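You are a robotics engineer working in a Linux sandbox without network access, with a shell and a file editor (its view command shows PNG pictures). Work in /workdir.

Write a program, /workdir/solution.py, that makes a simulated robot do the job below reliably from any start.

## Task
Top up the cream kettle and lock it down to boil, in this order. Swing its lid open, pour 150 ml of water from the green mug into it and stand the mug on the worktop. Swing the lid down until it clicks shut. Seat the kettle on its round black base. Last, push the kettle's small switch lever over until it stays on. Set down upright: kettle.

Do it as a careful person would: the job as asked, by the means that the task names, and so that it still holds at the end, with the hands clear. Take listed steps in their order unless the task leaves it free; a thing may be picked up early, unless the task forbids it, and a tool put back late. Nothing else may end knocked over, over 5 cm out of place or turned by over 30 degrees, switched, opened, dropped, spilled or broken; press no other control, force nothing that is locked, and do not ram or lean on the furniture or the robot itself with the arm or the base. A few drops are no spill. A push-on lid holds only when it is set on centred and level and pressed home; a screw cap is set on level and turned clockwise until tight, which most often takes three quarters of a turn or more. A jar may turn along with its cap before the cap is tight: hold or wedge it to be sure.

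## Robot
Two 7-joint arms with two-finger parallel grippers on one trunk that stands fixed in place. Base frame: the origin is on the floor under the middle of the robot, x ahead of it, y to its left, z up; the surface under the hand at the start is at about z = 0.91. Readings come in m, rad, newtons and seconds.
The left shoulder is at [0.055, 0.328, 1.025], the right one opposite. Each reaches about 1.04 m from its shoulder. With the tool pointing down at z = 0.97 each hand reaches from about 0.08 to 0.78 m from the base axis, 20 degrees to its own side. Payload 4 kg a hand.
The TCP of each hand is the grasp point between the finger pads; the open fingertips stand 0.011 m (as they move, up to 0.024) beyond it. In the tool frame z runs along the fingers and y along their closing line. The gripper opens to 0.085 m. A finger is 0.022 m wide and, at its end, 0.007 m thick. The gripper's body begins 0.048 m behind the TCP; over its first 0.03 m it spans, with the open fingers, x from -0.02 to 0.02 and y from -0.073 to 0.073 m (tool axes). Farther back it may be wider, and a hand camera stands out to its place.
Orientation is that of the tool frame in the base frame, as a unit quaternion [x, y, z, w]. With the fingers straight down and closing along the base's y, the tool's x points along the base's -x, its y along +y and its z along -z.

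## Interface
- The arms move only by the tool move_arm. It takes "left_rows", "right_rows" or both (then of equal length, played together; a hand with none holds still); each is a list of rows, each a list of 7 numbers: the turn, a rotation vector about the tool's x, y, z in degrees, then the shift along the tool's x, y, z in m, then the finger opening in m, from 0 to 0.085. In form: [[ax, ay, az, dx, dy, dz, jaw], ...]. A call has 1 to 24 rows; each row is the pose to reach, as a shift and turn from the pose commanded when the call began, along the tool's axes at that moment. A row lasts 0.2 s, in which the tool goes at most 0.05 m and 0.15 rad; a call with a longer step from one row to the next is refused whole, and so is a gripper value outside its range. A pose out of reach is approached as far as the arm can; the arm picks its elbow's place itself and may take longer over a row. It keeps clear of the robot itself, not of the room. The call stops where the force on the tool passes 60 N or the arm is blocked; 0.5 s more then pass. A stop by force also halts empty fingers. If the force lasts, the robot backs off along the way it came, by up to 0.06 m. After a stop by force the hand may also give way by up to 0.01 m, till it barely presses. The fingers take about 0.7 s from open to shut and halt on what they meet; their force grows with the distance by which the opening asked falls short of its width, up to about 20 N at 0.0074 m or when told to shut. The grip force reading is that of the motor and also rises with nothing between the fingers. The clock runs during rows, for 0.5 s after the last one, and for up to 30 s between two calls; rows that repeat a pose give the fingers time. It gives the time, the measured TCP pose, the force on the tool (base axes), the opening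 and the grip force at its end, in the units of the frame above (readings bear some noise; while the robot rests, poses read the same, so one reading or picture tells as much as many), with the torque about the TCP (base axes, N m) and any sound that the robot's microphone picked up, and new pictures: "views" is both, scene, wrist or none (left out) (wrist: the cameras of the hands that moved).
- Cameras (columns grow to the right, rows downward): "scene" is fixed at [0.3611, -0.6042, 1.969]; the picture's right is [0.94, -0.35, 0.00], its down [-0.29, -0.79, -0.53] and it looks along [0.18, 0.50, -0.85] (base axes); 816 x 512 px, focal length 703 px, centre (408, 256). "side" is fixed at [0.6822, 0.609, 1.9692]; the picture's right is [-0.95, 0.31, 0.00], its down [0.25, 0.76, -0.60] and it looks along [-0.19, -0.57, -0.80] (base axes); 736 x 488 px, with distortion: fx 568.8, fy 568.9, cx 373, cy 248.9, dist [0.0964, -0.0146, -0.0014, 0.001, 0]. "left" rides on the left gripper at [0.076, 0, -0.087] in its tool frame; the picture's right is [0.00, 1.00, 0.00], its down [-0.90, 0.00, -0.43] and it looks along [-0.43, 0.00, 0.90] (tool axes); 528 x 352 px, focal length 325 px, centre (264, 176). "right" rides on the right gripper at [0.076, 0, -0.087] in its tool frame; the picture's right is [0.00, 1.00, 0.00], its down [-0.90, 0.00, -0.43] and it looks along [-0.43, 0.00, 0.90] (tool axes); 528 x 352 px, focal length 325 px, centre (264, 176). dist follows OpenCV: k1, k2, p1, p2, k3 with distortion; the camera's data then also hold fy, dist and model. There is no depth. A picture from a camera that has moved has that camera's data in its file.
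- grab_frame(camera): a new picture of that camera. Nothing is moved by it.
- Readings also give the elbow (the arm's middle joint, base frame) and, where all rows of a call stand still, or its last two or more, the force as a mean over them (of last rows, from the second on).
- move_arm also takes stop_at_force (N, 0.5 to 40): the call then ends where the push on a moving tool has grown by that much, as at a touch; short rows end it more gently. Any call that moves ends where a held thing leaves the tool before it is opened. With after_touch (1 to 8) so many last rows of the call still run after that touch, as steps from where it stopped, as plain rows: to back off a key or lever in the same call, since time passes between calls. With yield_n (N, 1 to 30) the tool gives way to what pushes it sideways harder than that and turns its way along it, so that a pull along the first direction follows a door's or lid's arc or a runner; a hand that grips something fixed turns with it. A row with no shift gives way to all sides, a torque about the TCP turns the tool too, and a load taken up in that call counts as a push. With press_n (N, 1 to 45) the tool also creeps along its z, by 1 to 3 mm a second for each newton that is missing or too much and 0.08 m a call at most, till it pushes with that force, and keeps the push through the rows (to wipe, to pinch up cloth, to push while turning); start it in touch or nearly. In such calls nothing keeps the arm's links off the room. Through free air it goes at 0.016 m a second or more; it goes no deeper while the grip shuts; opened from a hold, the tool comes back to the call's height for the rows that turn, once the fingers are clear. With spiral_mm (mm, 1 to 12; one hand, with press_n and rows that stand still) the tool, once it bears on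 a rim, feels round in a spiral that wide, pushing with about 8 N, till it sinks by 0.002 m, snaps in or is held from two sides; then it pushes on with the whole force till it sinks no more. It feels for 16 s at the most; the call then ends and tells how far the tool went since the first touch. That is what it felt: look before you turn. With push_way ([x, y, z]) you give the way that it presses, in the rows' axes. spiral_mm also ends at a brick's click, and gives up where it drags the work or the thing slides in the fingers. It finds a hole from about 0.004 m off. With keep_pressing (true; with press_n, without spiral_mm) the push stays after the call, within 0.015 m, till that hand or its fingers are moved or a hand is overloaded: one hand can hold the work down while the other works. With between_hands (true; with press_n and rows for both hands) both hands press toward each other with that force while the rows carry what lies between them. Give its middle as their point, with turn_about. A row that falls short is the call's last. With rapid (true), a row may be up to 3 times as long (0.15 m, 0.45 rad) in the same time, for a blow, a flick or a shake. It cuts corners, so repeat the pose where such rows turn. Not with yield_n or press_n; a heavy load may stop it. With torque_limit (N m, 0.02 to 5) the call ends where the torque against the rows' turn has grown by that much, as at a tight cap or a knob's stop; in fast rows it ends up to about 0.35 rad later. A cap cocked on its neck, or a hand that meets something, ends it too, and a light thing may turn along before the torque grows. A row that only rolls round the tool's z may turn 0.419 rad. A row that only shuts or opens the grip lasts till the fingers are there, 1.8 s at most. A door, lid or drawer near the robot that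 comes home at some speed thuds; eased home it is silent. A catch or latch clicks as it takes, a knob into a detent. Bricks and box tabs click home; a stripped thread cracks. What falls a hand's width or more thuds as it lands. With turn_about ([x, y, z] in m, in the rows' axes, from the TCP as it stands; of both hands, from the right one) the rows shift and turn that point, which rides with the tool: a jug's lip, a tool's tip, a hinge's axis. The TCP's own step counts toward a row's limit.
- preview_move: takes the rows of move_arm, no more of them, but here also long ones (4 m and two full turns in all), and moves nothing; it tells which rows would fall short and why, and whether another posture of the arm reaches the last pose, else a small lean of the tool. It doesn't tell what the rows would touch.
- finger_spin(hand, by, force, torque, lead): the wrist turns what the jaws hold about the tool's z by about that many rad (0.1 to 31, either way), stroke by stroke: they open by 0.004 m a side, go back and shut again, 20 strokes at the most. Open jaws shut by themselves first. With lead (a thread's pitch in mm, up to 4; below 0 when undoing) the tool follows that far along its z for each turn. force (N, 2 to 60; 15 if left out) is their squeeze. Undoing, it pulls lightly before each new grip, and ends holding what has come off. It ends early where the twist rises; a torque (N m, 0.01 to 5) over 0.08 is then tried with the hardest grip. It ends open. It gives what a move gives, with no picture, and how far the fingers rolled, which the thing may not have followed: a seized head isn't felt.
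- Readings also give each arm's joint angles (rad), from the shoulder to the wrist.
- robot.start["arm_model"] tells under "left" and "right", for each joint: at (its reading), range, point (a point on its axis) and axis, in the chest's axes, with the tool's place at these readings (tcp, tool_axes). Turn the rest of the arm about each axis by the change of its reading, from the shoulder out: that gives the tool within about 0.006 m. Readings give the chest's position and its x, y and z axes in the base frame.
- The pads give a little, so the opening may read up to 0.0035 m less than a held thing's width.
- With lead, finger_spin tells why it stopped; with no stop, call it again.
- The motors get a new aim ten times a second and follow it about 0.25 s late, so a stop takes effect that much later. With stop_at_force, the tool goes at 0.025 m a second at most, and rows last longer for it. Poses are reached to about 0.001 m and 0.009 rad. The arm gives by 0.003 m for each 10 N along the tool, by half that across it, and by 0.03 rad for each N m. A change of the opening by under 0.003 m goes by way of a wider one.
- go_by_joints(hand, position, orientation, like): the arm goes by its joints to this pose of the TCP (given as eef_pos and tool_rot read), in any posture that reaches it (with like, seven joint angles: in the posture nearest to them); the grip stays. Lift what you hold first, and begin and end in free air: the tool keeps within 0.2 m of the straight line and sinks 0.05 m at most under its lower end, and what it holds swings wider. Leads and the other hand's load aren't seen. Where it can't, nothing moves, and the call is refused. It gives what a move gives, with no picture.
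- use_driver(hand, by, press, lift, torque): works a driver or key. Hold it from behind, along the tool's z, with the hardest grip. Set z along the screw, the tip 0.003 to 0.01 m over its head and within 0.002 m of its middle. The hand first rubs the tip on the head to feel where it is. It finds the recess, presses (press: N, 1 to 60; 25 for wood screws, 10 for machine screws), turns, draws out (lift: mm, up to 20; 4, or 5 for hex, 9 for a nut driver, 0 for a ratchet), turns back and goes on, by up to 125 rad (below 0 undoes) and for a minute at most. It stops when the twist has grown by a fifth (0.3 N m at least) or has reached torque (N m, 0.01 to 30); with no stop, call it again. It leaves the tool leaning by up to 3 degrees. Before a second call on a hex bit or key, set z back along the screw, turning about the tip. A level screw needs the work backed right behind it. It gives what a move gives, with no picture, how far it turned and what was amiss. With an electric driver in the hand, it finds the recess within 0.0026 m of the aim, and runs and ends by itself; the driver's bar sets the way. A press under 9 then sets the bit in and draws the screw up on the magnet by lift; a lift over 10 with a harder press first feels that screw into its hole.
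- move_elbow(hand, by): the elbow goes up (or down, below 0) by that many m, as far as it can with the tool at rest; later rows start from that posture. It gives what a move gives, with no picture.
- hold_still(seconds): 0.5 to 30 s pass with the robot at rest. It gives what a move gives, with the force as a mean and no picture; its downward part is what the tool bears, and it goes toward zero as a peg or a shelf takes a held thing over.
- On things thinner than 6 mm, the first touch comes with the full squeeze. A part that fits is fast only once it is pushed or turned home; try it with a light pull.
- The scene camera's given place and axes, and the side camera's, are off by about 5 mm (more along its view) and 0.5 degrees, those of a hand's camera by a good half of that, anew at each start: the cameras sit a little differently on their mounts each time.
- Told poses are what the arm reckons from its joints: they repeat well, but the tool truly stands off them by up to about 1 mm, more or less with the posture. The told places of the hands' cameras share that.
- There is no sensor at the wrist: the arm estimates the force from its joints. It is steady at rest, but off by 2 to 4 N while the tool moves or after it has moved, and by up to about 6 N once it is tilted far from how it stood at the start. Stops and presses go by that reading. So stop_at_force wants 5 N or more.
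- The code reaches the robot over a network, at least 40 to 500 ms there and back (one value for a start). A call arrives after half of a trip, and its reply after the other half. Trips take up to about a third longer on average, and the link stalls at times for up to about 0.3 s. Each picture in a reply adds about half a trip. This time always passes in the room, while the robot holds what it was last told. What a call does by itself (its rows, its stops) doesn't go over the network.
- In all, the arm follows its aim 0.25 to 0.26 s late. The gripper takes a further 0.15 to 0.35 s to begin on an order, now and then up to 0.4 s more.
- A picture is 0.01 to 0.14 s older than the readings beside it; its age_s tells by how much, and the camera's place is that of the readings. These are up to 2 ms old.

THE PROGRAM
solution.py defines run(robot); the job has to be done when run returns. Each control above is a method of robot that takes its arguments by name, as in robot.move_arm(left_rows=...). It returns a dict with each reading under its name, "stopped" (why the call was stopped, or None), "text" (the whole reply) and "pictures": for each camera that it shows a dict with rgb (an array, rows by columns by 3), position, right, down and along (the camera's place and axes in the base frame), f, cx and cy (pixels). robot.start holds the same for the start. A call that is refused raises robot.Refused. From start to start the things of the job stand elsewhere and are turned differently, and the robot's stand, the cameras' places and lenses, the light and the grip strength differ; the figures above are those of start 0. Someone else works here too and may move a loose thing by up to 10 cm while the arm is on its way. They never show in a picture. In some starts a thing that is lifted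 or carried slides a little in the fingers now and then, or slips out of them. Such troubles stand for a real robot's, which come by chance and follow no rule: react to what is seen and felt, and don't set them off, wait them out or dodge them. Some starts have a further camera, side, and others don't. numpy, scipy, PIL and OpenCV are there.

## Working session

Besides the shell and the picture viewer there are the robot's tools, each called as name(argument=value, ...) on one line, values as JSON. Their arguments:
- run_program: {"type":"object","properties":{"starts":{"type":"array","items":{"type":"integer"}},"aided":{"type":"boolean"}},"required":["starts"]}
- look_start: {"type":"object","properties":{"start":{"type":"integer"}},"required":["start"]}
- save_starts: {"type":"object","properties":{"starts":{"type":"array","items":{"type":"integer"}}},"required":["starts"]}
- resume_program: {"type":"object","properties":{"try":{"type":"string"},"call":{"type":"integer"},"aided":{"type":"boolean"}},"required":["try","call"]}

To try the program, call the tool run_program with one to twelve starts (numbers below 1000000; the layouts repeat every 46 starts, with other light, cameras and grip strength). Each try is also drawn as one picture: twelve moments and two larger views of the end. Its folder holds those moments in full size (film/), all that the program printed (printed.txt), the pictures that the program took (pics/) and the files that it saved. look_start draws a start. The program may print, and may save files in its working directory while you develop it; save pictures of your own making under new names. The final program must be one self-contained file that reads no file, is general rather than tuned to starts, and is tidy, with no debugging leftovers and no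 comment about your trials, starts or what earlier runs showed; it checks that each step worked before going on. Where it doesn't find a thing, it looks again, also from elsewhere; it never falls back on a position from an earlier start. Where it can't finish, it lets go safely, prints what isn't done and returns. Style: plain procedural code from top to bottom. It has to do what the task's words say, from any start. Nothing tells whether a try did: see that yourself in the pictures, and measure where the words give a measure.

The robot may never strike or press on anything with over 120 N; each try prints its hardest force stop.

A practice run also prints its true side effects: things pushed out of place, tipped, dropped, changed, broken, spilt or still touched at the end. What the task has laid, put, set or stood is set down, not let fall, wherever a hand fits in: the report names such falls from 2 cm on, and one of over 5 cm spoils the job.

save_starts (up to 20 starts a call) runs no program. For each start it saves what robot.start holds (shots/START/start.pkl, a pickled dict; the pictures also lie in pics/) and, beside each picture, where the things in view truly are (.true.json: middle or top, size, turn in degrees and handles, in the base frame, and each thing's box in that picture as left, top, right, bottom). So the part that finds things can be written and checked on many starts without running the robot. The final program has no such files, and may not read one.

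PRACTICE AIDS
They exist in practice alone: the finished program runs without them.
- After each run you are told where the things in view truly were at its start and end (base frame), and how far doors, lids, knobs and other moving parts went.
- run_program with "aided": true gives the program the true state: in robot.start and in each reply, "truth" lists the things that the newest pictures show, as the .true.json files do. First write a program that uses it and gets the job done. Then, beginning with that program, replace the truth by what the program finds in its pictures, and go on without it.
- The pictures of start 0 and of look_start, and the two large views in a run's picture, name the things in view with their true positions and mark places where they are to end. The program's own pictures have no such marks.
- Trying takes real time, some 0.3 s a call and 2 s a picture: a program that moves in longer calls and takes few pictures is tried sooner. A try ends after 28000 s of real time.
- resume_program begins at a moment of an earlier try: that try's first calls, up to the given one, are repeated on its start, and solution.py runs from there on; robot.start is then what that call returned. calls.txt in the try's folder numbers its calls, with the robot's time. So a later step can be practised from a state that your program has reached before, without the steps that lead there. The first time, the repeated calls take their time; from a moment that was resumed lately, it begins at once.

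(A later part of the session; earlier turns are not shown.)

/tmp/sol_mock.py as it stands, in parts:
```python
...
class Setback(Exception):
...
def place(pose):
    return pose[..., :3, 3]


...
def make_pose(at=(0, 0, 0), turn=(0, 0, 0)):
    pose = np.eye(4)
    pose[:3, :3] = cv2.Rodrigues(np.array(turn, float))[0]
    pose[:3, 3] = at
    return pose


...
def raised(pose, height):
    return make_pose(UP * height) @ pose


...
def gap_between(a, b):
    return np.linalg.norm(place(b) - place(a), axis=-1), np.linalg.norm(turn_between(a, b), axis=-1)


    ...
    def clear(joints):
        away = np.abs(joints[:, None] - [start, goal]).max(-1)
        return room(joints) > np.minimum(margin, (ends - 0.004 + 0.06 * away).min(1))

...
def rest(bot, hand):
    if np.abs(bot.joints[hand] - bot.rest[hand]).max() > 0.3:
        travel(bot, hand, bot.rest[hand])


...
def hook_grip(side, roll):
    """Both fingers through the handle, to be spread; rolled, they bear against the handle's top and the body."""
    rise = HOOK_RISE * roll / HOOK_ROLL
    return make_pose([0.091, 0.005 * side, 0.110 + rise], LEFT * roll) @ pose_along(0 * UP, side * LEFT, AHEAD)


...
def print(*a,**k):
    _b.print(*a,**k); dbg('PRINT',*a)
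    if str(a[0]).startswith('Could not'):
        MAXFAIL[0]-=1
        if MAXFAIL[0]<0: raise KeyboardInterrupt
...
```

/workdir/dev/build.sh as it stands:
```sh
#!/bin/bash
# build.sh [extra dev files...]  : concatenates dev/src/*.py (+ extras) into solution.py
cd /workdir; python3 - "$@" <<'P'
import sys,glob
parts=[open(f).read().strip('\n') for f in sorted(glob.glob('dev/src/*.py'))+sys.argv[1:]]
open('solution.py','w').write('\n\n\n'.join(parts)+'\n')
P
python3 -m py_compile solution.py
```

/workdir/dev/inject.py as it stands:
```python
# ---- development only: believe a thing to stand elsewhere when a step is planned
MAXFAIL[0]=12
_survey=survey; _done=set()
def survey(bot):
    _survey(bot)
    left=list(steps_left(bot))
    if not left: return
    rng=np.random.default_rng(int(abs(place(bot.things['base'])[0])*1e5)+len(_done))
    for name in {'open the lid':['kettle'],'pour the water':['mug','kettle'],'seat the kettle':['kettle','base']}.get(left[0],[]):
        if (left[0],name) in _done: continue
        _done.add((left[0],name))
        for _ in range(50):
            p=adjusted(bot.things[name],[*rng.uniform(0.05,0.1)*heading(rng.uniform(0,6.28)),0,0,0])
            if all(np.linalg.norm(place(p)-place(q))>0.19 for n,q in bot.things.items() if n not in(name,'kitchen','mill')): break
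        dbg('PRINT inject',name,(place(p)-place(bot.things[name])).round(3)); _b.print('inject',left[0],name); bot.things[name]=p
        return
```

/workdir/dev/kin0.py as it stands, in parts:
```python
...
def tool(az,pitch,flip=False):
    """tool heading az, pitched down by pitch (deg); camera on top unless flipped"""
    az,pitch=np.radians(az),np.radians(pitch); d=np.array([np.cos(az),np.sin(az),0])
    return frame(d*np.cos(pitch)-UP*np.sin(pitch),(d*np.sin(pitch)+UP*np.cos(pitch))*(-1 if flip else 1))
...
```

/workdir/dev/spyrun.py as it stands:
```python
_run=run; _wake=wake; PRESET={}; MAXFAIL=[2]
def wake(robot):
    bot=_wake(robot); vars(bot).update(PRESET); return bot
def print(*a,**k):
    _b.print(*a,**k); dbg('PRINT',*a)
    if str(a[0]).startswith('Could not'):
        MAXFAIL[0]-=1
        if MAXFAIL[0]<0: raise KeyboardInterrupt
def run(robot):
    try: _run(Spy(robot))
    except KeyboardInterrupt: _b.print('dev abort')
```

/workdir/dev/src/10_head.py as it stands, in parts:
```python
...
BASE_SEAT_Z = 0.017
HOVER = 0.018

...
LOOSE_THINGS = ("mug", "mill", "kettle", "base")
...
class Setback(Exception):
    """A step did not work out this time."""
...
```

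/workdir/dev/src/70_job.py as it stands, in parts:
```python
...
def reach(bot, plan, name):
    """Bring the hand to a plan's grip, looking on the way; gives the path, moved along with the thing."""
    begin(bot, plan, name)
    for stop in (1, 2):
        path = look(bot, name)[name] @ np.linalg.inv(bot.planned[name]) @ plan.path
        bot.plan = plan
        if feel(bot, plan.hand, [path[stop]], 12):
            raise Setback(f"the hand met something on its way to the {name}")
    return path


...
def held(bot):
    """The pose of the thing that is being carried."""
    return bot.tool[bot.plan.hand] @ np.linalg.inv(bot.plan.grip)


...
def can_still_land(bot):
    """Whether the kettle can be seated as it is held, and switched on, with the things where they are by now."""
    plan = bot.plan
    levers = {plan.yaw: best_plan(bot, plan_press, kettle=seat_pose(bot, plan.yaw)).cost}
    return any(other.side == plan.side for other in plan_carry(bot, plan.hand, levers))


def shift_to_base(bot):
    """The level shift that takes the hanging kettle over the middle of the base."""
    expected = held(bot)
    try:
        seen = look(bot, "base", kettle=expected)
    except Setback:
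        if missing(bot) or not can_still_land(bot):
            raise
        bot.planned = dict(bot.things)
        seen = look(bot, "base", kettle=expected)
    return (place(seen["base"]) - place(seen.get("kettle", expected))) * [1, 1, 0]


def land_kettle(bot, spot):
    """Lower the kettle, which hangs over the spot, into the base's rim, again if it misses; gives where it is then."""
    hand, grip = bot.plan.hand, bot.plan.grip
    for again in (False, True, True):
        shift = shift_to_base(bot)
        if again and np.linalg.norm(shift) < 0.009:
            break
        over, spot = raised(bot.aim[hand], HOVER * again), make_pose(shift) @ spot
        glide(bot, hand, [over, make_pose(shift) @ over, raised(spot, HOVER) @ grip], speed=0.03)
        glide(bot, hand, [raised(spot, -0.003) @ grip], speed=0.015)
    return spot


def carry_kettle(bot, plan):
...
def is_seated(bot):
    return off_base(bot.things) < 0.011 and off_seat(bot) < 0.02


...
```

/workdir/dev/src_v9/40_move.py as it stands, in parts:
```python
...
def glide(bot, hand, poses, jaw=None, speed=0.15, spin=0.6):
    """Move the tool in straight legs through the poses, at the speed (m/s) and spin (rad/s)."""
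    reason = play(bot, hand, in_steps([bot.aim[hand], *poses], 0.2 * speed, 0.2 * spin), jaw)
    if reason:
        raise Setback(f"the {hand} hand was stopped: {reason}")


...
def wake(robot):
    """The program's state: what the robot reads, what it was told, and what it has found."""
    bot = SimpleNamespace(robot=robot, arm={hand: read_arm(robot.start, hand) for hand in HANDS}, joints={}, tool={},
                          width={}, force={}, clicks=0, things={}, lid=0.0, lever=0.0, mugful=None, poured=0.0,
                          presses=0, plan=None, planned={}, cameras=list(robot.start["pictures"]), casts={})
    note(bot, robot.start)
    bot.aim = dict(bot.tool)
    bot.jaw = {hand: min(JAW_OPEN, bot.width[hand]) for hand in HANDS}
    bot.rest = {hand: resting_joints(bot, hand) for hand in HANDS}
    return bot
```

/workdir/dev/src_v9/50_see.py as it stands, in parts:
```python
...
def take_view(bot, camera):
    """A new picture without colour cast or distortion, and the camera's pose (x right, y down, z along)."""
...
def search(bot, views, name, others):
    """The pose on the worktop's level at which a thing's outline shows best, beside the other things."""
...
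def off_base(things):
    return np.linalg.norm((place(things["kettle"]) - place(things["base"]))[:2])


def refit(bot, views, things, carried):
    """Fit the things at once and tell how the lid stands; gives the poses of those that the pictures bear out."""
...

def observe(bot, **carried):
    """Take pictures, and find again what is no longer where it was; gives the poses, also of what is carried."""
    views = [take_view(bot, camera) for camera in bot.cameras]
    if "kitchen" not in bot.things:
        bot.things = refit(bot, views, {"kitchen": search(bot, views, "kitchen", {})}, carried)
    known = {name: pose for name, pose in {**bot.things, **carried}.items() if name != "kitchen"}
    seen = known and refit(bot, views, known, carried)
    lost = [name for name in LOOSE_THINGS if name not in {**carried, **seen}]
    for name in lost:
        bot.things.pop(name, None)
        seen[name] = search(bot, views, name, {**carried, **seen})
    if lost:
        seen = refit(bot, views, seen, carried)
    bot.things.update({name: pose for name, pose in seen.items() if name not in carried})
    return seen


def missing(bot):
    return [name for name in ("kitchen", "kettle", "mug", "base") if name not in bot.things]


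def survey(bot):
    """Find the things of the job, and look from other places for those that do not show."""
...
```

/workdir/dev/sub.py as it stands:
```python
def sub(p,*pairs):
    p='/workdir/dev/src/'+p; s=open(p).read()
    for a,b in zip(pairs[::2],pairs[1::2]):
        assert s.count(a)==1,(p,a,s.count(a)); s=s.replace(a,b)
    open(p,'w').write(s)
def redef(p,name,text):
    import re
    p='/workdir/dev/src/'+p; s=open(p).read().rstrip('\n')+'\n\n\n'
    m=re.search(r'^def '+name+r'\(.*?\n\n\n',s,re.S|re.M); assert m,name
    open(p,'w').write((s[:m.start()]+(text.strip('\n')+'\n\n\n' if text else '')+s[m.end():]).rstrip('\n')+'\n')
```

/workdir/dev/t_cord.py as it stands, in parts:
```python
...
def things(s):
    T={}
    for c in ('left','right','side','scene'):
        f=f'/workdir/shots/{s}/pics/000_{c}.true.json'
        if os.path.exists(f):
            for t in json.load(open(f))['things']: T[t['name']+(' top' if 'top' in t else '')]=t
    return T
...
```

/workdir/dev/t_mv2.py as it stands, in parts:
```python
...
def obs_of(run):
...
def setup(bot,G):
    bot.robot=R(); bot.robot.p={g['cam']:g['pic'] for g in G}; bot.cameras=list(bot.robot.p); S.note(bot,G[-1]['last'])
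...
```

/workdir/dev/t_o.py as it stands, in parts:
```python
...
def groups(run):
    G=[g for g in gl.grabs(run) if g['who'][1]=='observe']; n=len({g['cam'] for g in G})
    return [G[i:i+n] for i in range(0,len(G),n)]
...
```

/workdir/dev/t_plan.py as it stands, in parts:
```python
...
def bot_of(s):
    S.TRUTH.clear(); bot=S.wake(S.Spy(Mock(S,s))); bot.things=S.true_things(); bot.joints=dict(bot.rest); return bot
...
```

View /workdir/view/a.png

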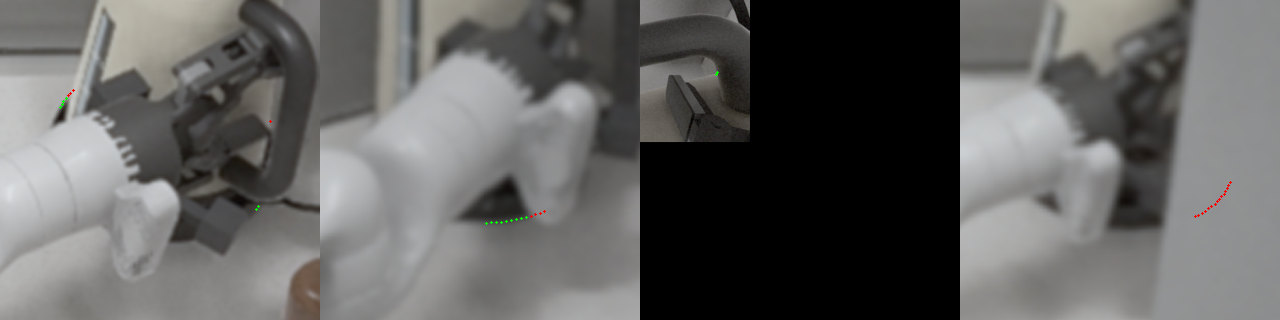

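```bash
cd /workdir/dev; cat > /tmp/e.py <<'EOF'
from sub import *
redef('50_see.py','observe','''
def observe(bot, **carried):
    """Take pictures, and find again what is no longer where it was; gives the poses, also of what is carried.

    A thing that shows nowhere stays in the arms' way where it was last seen.
    """
    views = [take_view(bot, camera) for camera in bot.cameras]
    if "kitchen" not in bot.things:
        bot.things = refit(bot, views, {"kitchen": search(bot, views, "kitchen", {})}, carried)
    before = dict(bot.things)
    known = {name: pose for name, pose in {**before, **carried}.items() if name != "kitchen"}
    seen = known and refit(bot, views, known, carried)
    lost = [name for name in LOOSE_THINGS if name not in {**carried, **seen}]
    for name in lost:
        bot.things.pop(name, None)
        seen[name] = search(bot, views, name, {**carried, **seen})
    if lost:
        seen = refit(bot, views, seen, carried)
    bot.things = {**before, **{name: pose for name, pose in seen.items() if name not in carried}}
    bot.unseen = [name for name in lost if name not in seen]
    return seen
''')
redef('50_see.py','missing','''
def missing(bot):
    return [name for name in ("kitchen", "kettle", "mug", "base") if name not in bot.things or name in bot.unseen]
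''')
redef('50_see.py','look','''
def displaced(bot):
    """The things that have been moved since the step was planned."""
    return [name for name, pose in bot.planned.items() if gap_between(pose, bot.things[name])[0] > 0.025]


def look(bot, name, **carried):
    """Make sure that the thing named is there, and that all stands as it did when the step was planned."""
    if name not in observe(bot, **carried):
        raise Setback(f"the {name} is no longer in sight")
    if displaced(bot):
        raise Setback(f"the {displaced(bot)[0]} is not where it was")
    if gap_between(bot.planned[name], bot.things[name])[1] > 0.25:
        raise Setback(f"the {name} has been turned")
''')
sub('40_move.py','''width={}, force={}, clicks=0, things={}, lid=0.0, lever=0.0, mugful=None, poured=0.0,
                          presses=0, plan=None, planned={}, cameras=list(robot.start["pictures"]), casts={})''',
'''width={}, force={}, clicks=0, things={}, unseen=[], lid=0.0, lever=0.0, mugful=None,
                          poured=0.0, presses=0, plan=None, planned={}, cameras=list(robot.start["pictures"]), casts={})''')
sub('70_job.py','''        path = look(bot, name)[name] @ np.linalg.inv(bot.planned[name]) @ plan.path
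''','''        look(bot, name)
        path = bot.things[name] @ np.linalg.inv(bot.planned[name]) @ plan.path
''')
redef('70_job.py','shift_to_base','''
def shift_to_base(bot, lowered):
    """The level shift that takes the hanging kettle over the middle of the base; lowered, it may hide the base."""
    expected = held(bot)
    kettle = observe(bot, kettle=expected).get("kettle", expected)
    if "base" in missing(bot) and not lowered:
        raise Setback("the base is no longer in sight")
    if displaced(bot) and not can_still_land(bot):
        raise Setback(f"the {displaced(bot)[0]} is not where it was")
    return (place(bot.things["base"]) - place(kettle)) * [1, 1, 0]
''')
redef('70_job.py','land_kettle','''
def land_kettle(bot, spot):
    """Lower the kettle, which hangs over the spot, into the base's rim, again if it misses; gives where it is then."""
    hand, grip = bot.plan.hand, bot.plan.grip
    for lowered in (False, True, True):
        shift = shift_to_base(bot, lowered)
        if lowered and np.linalg.norm(shift) < SEAT_PLAY:
            break
        over, spot = raised(bot.aim[hand], HOVER * lowered), make_pose(shift) @ spot
        glide(bot, hand, [over, make_pose(shift) @ over, raised(spot, HOVER) @ grip], speed=0.03)
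        glide(bot, hand, [raised(spot, -0.003) @ grip], speed=0.015)
    return spot
''')
sub('70_job.py','off_base(bot.things) < 0.011','off_base(bot.things) < SEAT_PLAY')
sub('10_head.py','HOVER = 0.018','SEAT_PLAY = 0.011\nHOVER = 0.018')
EOF
PYTHONPATH=. python3 /tmp/e.py; grep -n "look(bot" src/*.py; awk 'length>120' src/*.py; for r in ../runs/051*; do s=${r##*start}; echo "$((s%46)): $(grep -c 'land_kettle<' $r/log.txt) $(grep OFFSEAT $r/log.txt | python3 -c "
import sys,re,math
for l in sys.stdin:
    g=lambda n:list(map(float,re.search(n+r' (-?[\d.]+),(-?[\d.]+)',l).groups())); print(round(1000*math.dist(g('ket'),g('bas'))),re.search(r'OFFSEAT ([\d.]+)',l)[1],sep='/',end=' ')")"; done; grep -c "MISSING mill" ../runs/04[0-3]*/log.txt | cut -d: -f2 | tr '\n' ' '
```

```text
src/50_see.py:282:def look(bot, name, **carried):
src/70_job.py:17:        look(bot, name)
src/70_job.py:140:            look(bot, "kettle", mug=held(bot))
src/70_job.py:243:        look(bot, "base", kettle=held(bot))
45: 2 4/5.2 5/4.8 4/3.5 5/5.8 
32: 2 4/11.1 3/10.7 3/10.6 4/10.9 
12: 2 4/11.4 4/10.8 4/11.0 4/11.9 
33: 10 
44: 2 6/9.1 6/10.4 6/10.7 7/9.4 
2: 2 2/13.8 3/13.7 4/13.8 2/14.0 
18: 2 2/13.2 2/12.8 3/12.8 1/12.7 
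3: 2 4/7.9 4/7.8 4/7.8 4/7.9 
45: 2 4/5.2 6/6.1 5/5.1 4/5.3 
45: 2 6/6.3 6/6.7 6/6.0 6/6.2 
44: 2 4/7.4 5/8.6 5/9.3 4/7.7 
13: 2 6/13.7 7/14.1 7/14.3 6/16.6 
0 0 0 0 0 0 0 0 0 0 0 0 0 0 0 0 0 0 0 0 0 0 0 0 0 0 0 0 0 0 0 0 0 0 0 0 
```

```bash
cd /workdir/dev; cat > /tmp/e.py <<'EOF'
from sub import *
redef('50_see.py','displaced','''
def check_places(bot):
    """Make sure that nothing has been moved since the step was planned."""
    for name, pose in bot.planned.items():
        if gap_between(pose, bot.things[name])[0] > 0.025:
            raise Setback(f"the {name} is not where it was")
''')
sub('50_see.py','''    if displaced(bot):
        raise Setback(f"the {displaced(bot)[0]} is not where it was")
''','''    check_places(bot)
''')
sub('70_job.py','''    if displaced(bot) and not can_still_land(bot):
        raise Setback(f"the {displaced(bot)[0]} is not where it was")
''','''    if not can_still_land(bot):
        check_places(bot)
''','''        look(bot, "base", kettle=held(bot))
''','''        observe(bot, kettle=held(bot))
        check_places(bot)
''')
sub('40_move.py','''poured=0.0, presses=0, plan=None, planned={}, cameras=list(robot.start["pictures"]), casts={})''','''poured=0.0, presses=0, plan=None, planned={}, cameras=[*robot.start["pictures"]], casts={})''')
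EOF
PYTHONPATH=. python3 /tmp/e.py; ./build.sh dev/dbg.py dev/spyrun.py; cp ../solution.py /tmp/sol_mock.py; cp solution_v9.py ../solution.py
cat > t_marg.py <<'EOF'
# replay all looks: least margin (good - 1.5 bad + 10) of each thing, by kind of look
from t_low import *
import collections
for run in sorted(sum([glob.glob(f'/workdir/runs/{p}*') for p in sys.argv[1:]],[])):
    s=int(run.split('start')[1]); bot=bot_of(s%46); out=[]; T0={}
    for i,(G,T,lid,(act,k),seated) in enumerate(obs_of(run)):
        setup(bot,G); T={**T0,**T}; T0=T
        if not i: [S.take_view(bot,c) for c in bot.cameras]
        atrest=all(np.abs(bot.joints[h]-bot.rest[h]).max()<0.3 for h in S.HANDS); carried={}; bot.lid=lid; T=dict(T)
        if act=='carry_kettle' and k>=2 and not atrest:
            hand=min(S.HANDS,key=lambda h:S.place(bot.tool[h])[2]); carried['kettle']=max((bot.tool[hand]@np.linalg.inv(S.hook_grip(sd,S.HOOK_ROLL)) for sd in(-1,1)),key=lambda p:p[2,2])
        elif seated: T['kettle']=S.raised(T['kettle'],S.BASE_SEAT_Z)
        if act=='take_mug' and k>=2 and not atrest: T.pop('mug')
        bot.things=T; LOG.clear(); known={n:p for n,p in {**T,**carried}.items() if n!='kitchen'}
        S.refit(bot,[S.take_view(bot,c) for c in bot.cameras],known,carried)
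        for n,(g,b) in zip(known,LOG[0][0][2]):
            if n!='mill' and (g-1.5*b+10<45): out.append(f"{'rest' if atrest else act[:6]+str(k)}:{n[:3]} {g:.0f}/{b:.0f}")
    print(run[-7:],len(bot.cameras),*out[:8],sep='  ',flush=True) if out else None
EOF
nproc; for p in 040 041 042 051; do SOL=/tmp/sol_mock.py python3 t_marg.py $p > /tmp/m_$p.txt 2>&1 & done; wait; cat /tmp/m_0*.txt | cut -c1-220
```

```text
2
Still running in the background as job /tmp/bash_jobs.1000/c1682bc44305 (pid 14389).
```

```bash
cat /tmp/m_0*.txt | cut -c1-220
```

```text
t255548  3  take_m2:bas 153/131  carry_4:ket 46/312  carry_4:bas 198/151
t357758  3  carry_3:bas 34/0
rt51131  3  carry_3:mug 45/11
t175225  3  carry_4:ket 32/176  carry_4:bas 196/108
t379968  3  take_m2:bas 250/180
t545011  3  carry_4:ket 24/290
t706429  3  carry_3:mug 23/2  carry_4:ket 3/270  carry_4:bas 263/167
t619834  3  carry_4:ket 23/190  carry_4:bas 139/96
t824204  3  take_m2:bas 240/166  carry_3:mug 91/39
t869700  3  take_m2:bas 215/135
rt25345  4  carry_2:mug 25/13  carry_4:mug 16/4
t355567  4  carry_4:bas 15/21  carry_2:bas 116/57  carry_4:bas 15/22  carry_2:bas 116/56  carry_4:bas 15/22  carry_2:bas 115/55  carry_4:bas 19/22  carry_4:bas 13/20
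rt53976  4  take_m2:bas 215/131  carry_5:ket 23/391  carry_5:bas 297/216
t618653  3  carry_4:mug 26/3
t741519  4  carry_2:mug 89/37
t744232  3  take_m2:bas 243/150
```

```bash
cd /workdir/dev; cat > /tmp/inj2.py <<'EOF'
_wake3=wake
def wake(robot):
    bot=_wake3(robot)
    survey0=globals()['_survey']
    def pick(bot):
        survey0(bot)
        globals()['survey']=_inj if place(bot.things['base'])[0]<0.7 else survey0
    globals()['survey']=pick
    return bot
_inj=survey
EOF
./build.sh dev/dbg.py dev/spyrun.py dev/watch.py dev/inject.py /tmp/inj2.py; python3 -c "
print(36+46*777, 43+46*1234, 40+46*4321, 42+46*9000)"
```

```text
35778 56807 198806 414042
```

run_program(starts=[355567,45,35778,56807,198806])

```text
start 355567: the program ran to its end; ended at 531 s after 260 calls; force stops 0; side effects: none; picture: runs/052_start355567/film.png
truly, at the start (base frame, m): kettle lid middle [0.486, -0.177, 1.109], turned to -0.0 degrees (shut 0.0, open 82.0); mug middle [0.574, 0.303, 0.957], turned 132.0 degrees; kettle middle [0.512, -0.188, 1.008], turned -22.0 degrees; left kitchen unit worktop top [0.638, 0.003, 0.91], turned -90.0 degrees; kettle base top [0.799, 0.271, 0.927], turned -162.0 degrees; kettle switch middle [0.498, -0.286, 0.932], turned to -0.0 degrees (shut 0.0, open 14.0); microwave power dial middle [0.46, 0.527, 1.044], turned to 180.0 degrees (shut 0.0, open 180.0); microwave timer dial middle [0.46, 0.527, 0.947], turned to 0.0 degrees (shut 0.0, open 300.0)
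truly, at the end (base frame, m): kettle lid middle [0.794, 0.26, 1.13], turned to -0.0 degrees (shut 0.0, open 82.0); mug middle [0.546, 0.196, 0.957], turned 43.0 degrees; kettle middle [0.816, 0.242, 1.03], turned -57.0 degrees; left kitchen unit worktop top [0.638, 0.003, 0.91], turned -90.0 degrees; kettle switch middle [0.754, 0.174, 0.936], turned to 14.0 degrees (shut 0.0, open 14.0); microwave power dial middle [0.46, 0.527, 1.044], turned to 180.0 degrees (shut 0.0, open 180.0); microwave timer dial middle [0.46, 0.527, 0.947], turned to 0.0 degrees (shut 0.0, open 300.0)
truly, parts that move: kettle lid turns from 0 (shut) to 82 (open) degrees: -0 at the start, -0 to 82 on the way, -0 at the end; kettle switch turns from 0 (shut) to 14 (open) degrees: -0 at the start, -0 to 14 on the way, 14 at the end; microwave power dial turns from 0 (shut) to 180 (open) degrees: 180 at the start, 180 to 180 on the way, 180 at the end; microwave timer dial turns from 0 (shut) to 300 (open) degrees: 0 at the start, 0 to 0 on the way, 0 at the end; microwave door turns from 0 (shut) to 100 (open) degrees: 0 at the start, 0 to 0 on the way, 0 at the end
Done, with 151 ml poured.

start 45: the program ran to its end; ended at 469 s after 236 calls; force stops 0; side effects: none; picture: runs/052_start45/film.png
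truly, at the start (base frame, m): kettle lid middle [0.521, -0.213, 1.109], turned to -0.0 degrees (shut 0.0, open 82.0); mug middle [0.457, 0.238, 0.957], turned 72.0 degrees; kettle middle [0.547, -0.225, 1.008], turned -25.0 degrees; left kitchen unit worktop top [0.638, -0.047, 0.91], turned -90.0 degrees; kettle base top [0.806, 0.247, 0.927], turned -95.0 degrees; kettle switch middle [0.528, -0.323, 0.932], turned to -0.0 degrees (shut 0.0, open 14.0); microwave power dial middle [0.46, 0.477, 1.044], turned to 180.0 degrees (shut 0.0, open 180.0); microwave timer dial middle [0.46, 0.477, 0.947], turned to 0.0 degrees (shut 0.0, open 300.0); microwave door middle [0.488, 0.706, 0.991], turned to 0.0 degrees (shut 0.0, open 100.0)
truly, at the end (base frame, m): kettle lid middle [0.802, 0.214, 1.125], turned to -0.0 degrees (shut 0.0, open 82.0); mug middle [0.456, 0.24, 0.957], turned 74.0 degrees; kettle middle [0.807, 0.187, 1.024], turned -80.0 degrees; left kitchen unit worktop top [0.638, -0.047, 0.91], turned -90.0 degrees; kettle base top [0.803, 0.218, 0.927], turned -71.0 degrees; kettle switch middle [0.717, 0.147, 0.938], turned to 14.0 degrees (shut 0.0, open 14.0); microwave power dial middle [0.46, 0.477, 1.044], turned to 180.0 degrees (shut 0.0, open 180.0); microwave timer dial middle [0.46, 0.477, 0.947], turned to 0.0 degrees (shut 0.0, open 300.0); microwave door middle [0.488, 0.706, 0.991], turned to 0.0 degrees (shut 0.0, open 100.0)
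truly, parts that move: kettle lid turns from 0 (shut) to 82 (open) degrees: -0 at the start, -0 to 82 on the way, -0 at the end; kettle switch turns from 0 (shut) to 14 (open) degrees: -0 at the start, -0 to 14 on the way, 14 at the end; microwave power dial turns from 0 (shut) to 180 (open) degrees: 180 at the start, 180 to 180 on the way, 180 at the end; microwave timer dial turns from 0 (shut) to 300 (open) degrees: 0 at the start, 0 to 0 on the way, 0 at the end; microwave door turns from 0 (shut) to 100 (open) degrees: 0 at the start, 0 to 0 on the way, 0 at the end
Done, with 141 ml poured.

start 35778: the program ran to its end; ended at 514 s after 301 calls; force stops 0; side effects: none; picture: runs/052_start35778/film.png
truly, at the start (base frame, m): kettle lid middle [0.516, -0.332, 1.109], turned to -0.0 degrees (shut 0.0, open 82.0); mug middle [0.324, 0.203, 0.957], turned -171.0 degrees; kettle middle [0.543, -0.324, 1.008], turned 18.0 degrees; left kitchen unit worktop top [0.588, -0.097, 0.91], turned -90.0 degrees; kettle base top [0.632, 0.152, 0.927], turned 125.0 degrees; kettle switch middle [0.595, -0.409, 0.932], turned to -0.0 degrees (shut 0.0, open 14.0); microwave power dial middle [0.41, 0.427, 1.044], turned to 180.0 degrees (shut 0.0, open 180.0); microwave timer dial middle [0.41, 0.427, 0.947], turned to 0.0 degrees (shut 0.0, open 300.0); microwave door middle [0.438, 0.656, 0.991], turned to 0.0 degrees (shut 0.0, open 100.0); kettle base middle [0.632, 0.152, 0.921], turned -55.0 degrees
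truly, at the end (base frame, m): kettle lid middle [0.637, 0.151, 1.125], turned to -0.0 degrees (shut 0.0, open 82.0); mug middle [0.439, 0.135, 0.957], turned 40.0 degrees; kettle middle [0.65, 0.126, 1.024], turned -61.0 degrees; left kitchen unit worktop top [0.588, -0.097, 0.91], turned -90.0 degrees; kettle switch middle [0.578, 0.059, 0.939], turned to 14.0 degrees (shut 0.0, open 14.0); microwave power dial middle [0.41, 0.427, 1.044], turned to 180.0 degrees (shut 0.0, open 180.0); microwave timer dial middle [0.41, 0.427, 0.947], turned to 0.0 degrees (shut 0.0, open 300.0); microwave door middle [0.438, 0.656, 0.991], turned to 0.0 degrees (shut 0.0, open 100.0)
truly, parts that move: kettle lid turns from 0 (shut) to 82 (open) degrees: -0 at the start, -0 to 82 on the way, -0 at the end; kettle switch turns from 0 (shut) to 14 (open) degrees: -0 at the start, -0 to 14 on the way, 14 at the end; microwave power dial turns from 0 (shut) to 180 (open) degrees: 180 at the start, 180 to 180 on the way, 180 at the end; microwave timer dial turns from 0 (shut) to 300 (open) degrees: 0 at the start, 0 to 0 on the way, 0 at the end; microwave door turns from 0 (shut) to 100 (open) degrees: 0 at the start, 0 to 0 on the way, 0 at the end
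inject open the lid kettle
Could not open the lid: the kettle is not where it was
inject pour the water mug
Could not pour the water: the mug is not where it was
inject pour the water kettle
Could not pour the water: the kettle is not where it was
inject seat the kettle kettle
Could not seat the kettle: the kettle is not where it was
inject seat the kettle base
Could not seat the kettle: the base is not where it was
Done, with 147 ml poured.

start 56807: the program ran to its end; ended at 477 s after 275 calls; force stops 0; side effects: none; picture: runs/052_start56807/film.png
truly, at the start (base frame, m): kettle lid middle [0.547, -0.354, 1.109], turned to -0.0 degrees (shut 0.0, open 82.0); mug middle [0.368, 0.061, 0.957], turned -98.0 degrees; kettle middle [0.526, -0.336, 1.008], turned 140.0 degrees; left kitchen unit worktop top [0.588, -0.047, 0.91], turned -90.0 degrees; kettle base top [0.626, 0.102, 0.927], turned 114.0 degrees; kettle switch middle [0.57, -0.246, 0.932], turned to -0.0 degrees (shut 0.0, open 14.0); microwave power dial middle [0.41, 0.477, 1.044], turned to 180.0 degrees (shut 0.0, open 180.0); microwave timer dial middle [0.41, 0.477, 0.947], turned to 0.0 degrees (shut 0.0, open 300.0); microwave door middle [0.438, 0.706, 0.991], turned to 0.0 degrees (shut 0.0, open 100.0); kettle base middle [0.626, 0.102, 0.921], turned -66.0 degrees
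truly, at the end (base frame, m): kettle lid middle [0.629, 0.098, 1.125], turned to -0.0 degrees (shut 0.0, open 82.0); mug middle [0.371, 0.057, 0.957], turned -94.0 degrees; kettle middle [0.643, 0.073, 1.024], turned -60.0 degrees; left kitchen unit worktop top [0.588, -0.047, 0.91], turned -90.0 degrees; kettle switch middle [0.571, 0.006, 0.939], turned to 14.0 degrees (shut 0.0, open 14.0); microwave power dial middle [0.41, 0.477, 1.044], turned to 180.0 degrees (shut 0.0, open 180.0); microwave timer dial middle [0.41, 0.477, 0.947], turned to 0.0 degrees (shut 0.0, open 300.0); microwave door middle [0.438, 0.706, 0.991], turned to 0.0 degrees (shut 0.0, open 100.0)
truly, parts that move: kettle lid turns from 0 (shut) to 82 (open) degrees: -0 at the start, -0 to 82 on the way, -0 at the end; kettle switch turns from 0 (shut) to 14 (open) degrees: -0 at the start, -0 to 14 on the way, 14 at the end; microwave power dial turns from 0 (shut) to 180 (open) degrees: 180 at the start, 180 to 180 on the way, 180 at the end; microwave timer dial turns from 0 (shut) to 300 (open) degrees: 0 at the start, 0 to 0 on the way, 0 at the end; microwave door turns from 0 (shut) to 100 (open) degrees: 0 at the start, 0 to 0 on the way, 0 at the end
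inject open the lid kettle
Could not open the lid: the kettle is not where it was
inject pour the water mug
Could not pour the water: the mug is not where it was
inject pour the water kettle
Could not pour the water: the kettle is not where it was
inject seat the kettle kettle
Could not seat the kettle: the kettle is not where it was
inject seat the kettle base
Could not seat the kettle: the base is not where it was
Done, with 147 ml poured.

start 198806: the program ran to its end; ended at 316 s after 201 calls; force stops 0; side effects: none; picture: runs/052_start198806/film.png
truly, at the start (base frame, m): kettle lid middle [0.572, -0.068, 1.109], turned to -0.0 degrees (shut 0.0, open 82.0); mug middle [0.509, 0.21, 0.957], turned 35.0 degrees; kettle middle [0.577, -0.096, 1.008], turned -79.0 degrees; left kitchen unit worktop top [0.688, 0.053, 0.91], turned -90.0 degrees; kettle base top [0.734, 0.237, 0.927], turned 88.0 degrees; kettle switch middle [0.486, -0.137, 0.932], turned to -0.0 degrees (shut 0.0, open 14.0); microwave power dial middle [0.51, 0.577, 1.044], turned to 180.0 degrees (shut 0.0, open 180.0); microwave timer dial middle [0.51, 0.577, 0.947], turned to 0.0 degrees (shut 0.0, open 300.0); kettle base middle [0.734, 0.237, 0.921], turned -92.0 degrees
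truly, at the end (base frame, m): kettle lid middle [0.738, 0.236, 1.125], turned to -0.0 degrees (shut 0.0, open 82.0); mug middle [0.51, 0.21, 0.957], turned 35.0 degrees; kettle middle [0.751, 0.211, 1.024], turned -60.0 degrees; left kitchen unit worktop top [0.688, 0.053, 0.91], turned -90.0 degrees; kettle switch middle [0.68, 0.143, 0.939], turned to 14.0 degrees (shut 0.0, open 14.0); microwave power dial middle [0.51, 0.577, 1.044], turned to 180.0 degrees (shut 0.0, open 180.0); microwave timer dial middle [0.51, 0.577, 0.947], turned to 0.0 degrees (shut 0.0, open 300.0)
truly, parts that move: kettle lid turns from 0 (shut) to 82 (open) degrees: -0 at the start, -0 to 82 on the way, -0 at the end; kettle switch turns from 0 (shut) to 14 (open) degrees: -0 at the start, -0 to 14 on the way, 14 at the end; microwave power dial turns from 0 (shut) to 180 (open) degrees: 180 at the start, 180 to 180 on the way, 180 at the end; microwave timer dial turns from 0 (shut) to 300 (open) degrees: 0 at the start, 0 to 0 on the way, 0 at the end
Done, with 147 ml poured.
```

```bash
cd /workdir/dev; ./build.sh; wc ../solution.py; awk 'length>120' ../solution.py; grep -nE "pickle|truth|dbg|development" ../solution.py; rm -rf src_v10; cp -r src src_v10; cp ../solution.py solution_v10.py; python3 -m pyflakes ../solution.py 2>&1 | head; ls; ls ../runs | tail -30
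```

```text
 1626  9018 75396 ../solution.py
python3.13: No module named pyflakes
__pycache__
build.sh
cam.py
crop.py
dbg.py
e1.py
e10.py
e11.py
e2.py
e3.py
e4.py
e5.py
e6.py
e7.py
e8.py
e9.py
ev.sh
gl.py
inject.py
kin0.py
level.py
lg.sh
lib0.py
mock.py
mont.py
nopour.py
quiet.py
solution_v10.py
solution_v9.py
spyrun.py
src
src_v1
src_v10
src_v2
src_v3
src_v4
src_v5
src_v6
src_v7
src_v8
src_v9
st.sh
stub.py
sub.py
summ.py
t_arr.py
t_b.py
t_c.py
t_c2.py
t_c3.py
t_cc.py
t_cord.py
t_d.py
t_e.py
t_g.py
t_g2.py
t_h.py
t_hv.py
t_hv2.py
t_hv3.py
t_job.py
t_jump.py
t_l.py
t_low.py
t_map.py
t_marg.py
t_mv.py
t_mv2.py
t_o.py
t_plan.py
t_plug.py
t_r.py
t_s2.py
t_slide.py
t_st.py
t_sw.py
t_tq.py
t_tq2.py
t_v1.py
t_v2.py
t_v3.py
t_v4.py
t_v5.py
t_v6.py
t_v7.py
t_v8.py
t_v9.py
vis.py
watch.py
044_start38
044_start39
044_start40
044_start41
044_start42
044_start43
044_start44
044_start45
045_start45
047_start45
048_start45
049_start45
050_start45
051_start25345
051_start259012
051_start266214
051_start355567
051_start433824
051_start476286
051_start53976
051_start581489
051_start618653
051_start741519
051_start744232
051_start901245
052_start198806
052_start355567
052_start35778
052_start45
052_start56807
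```

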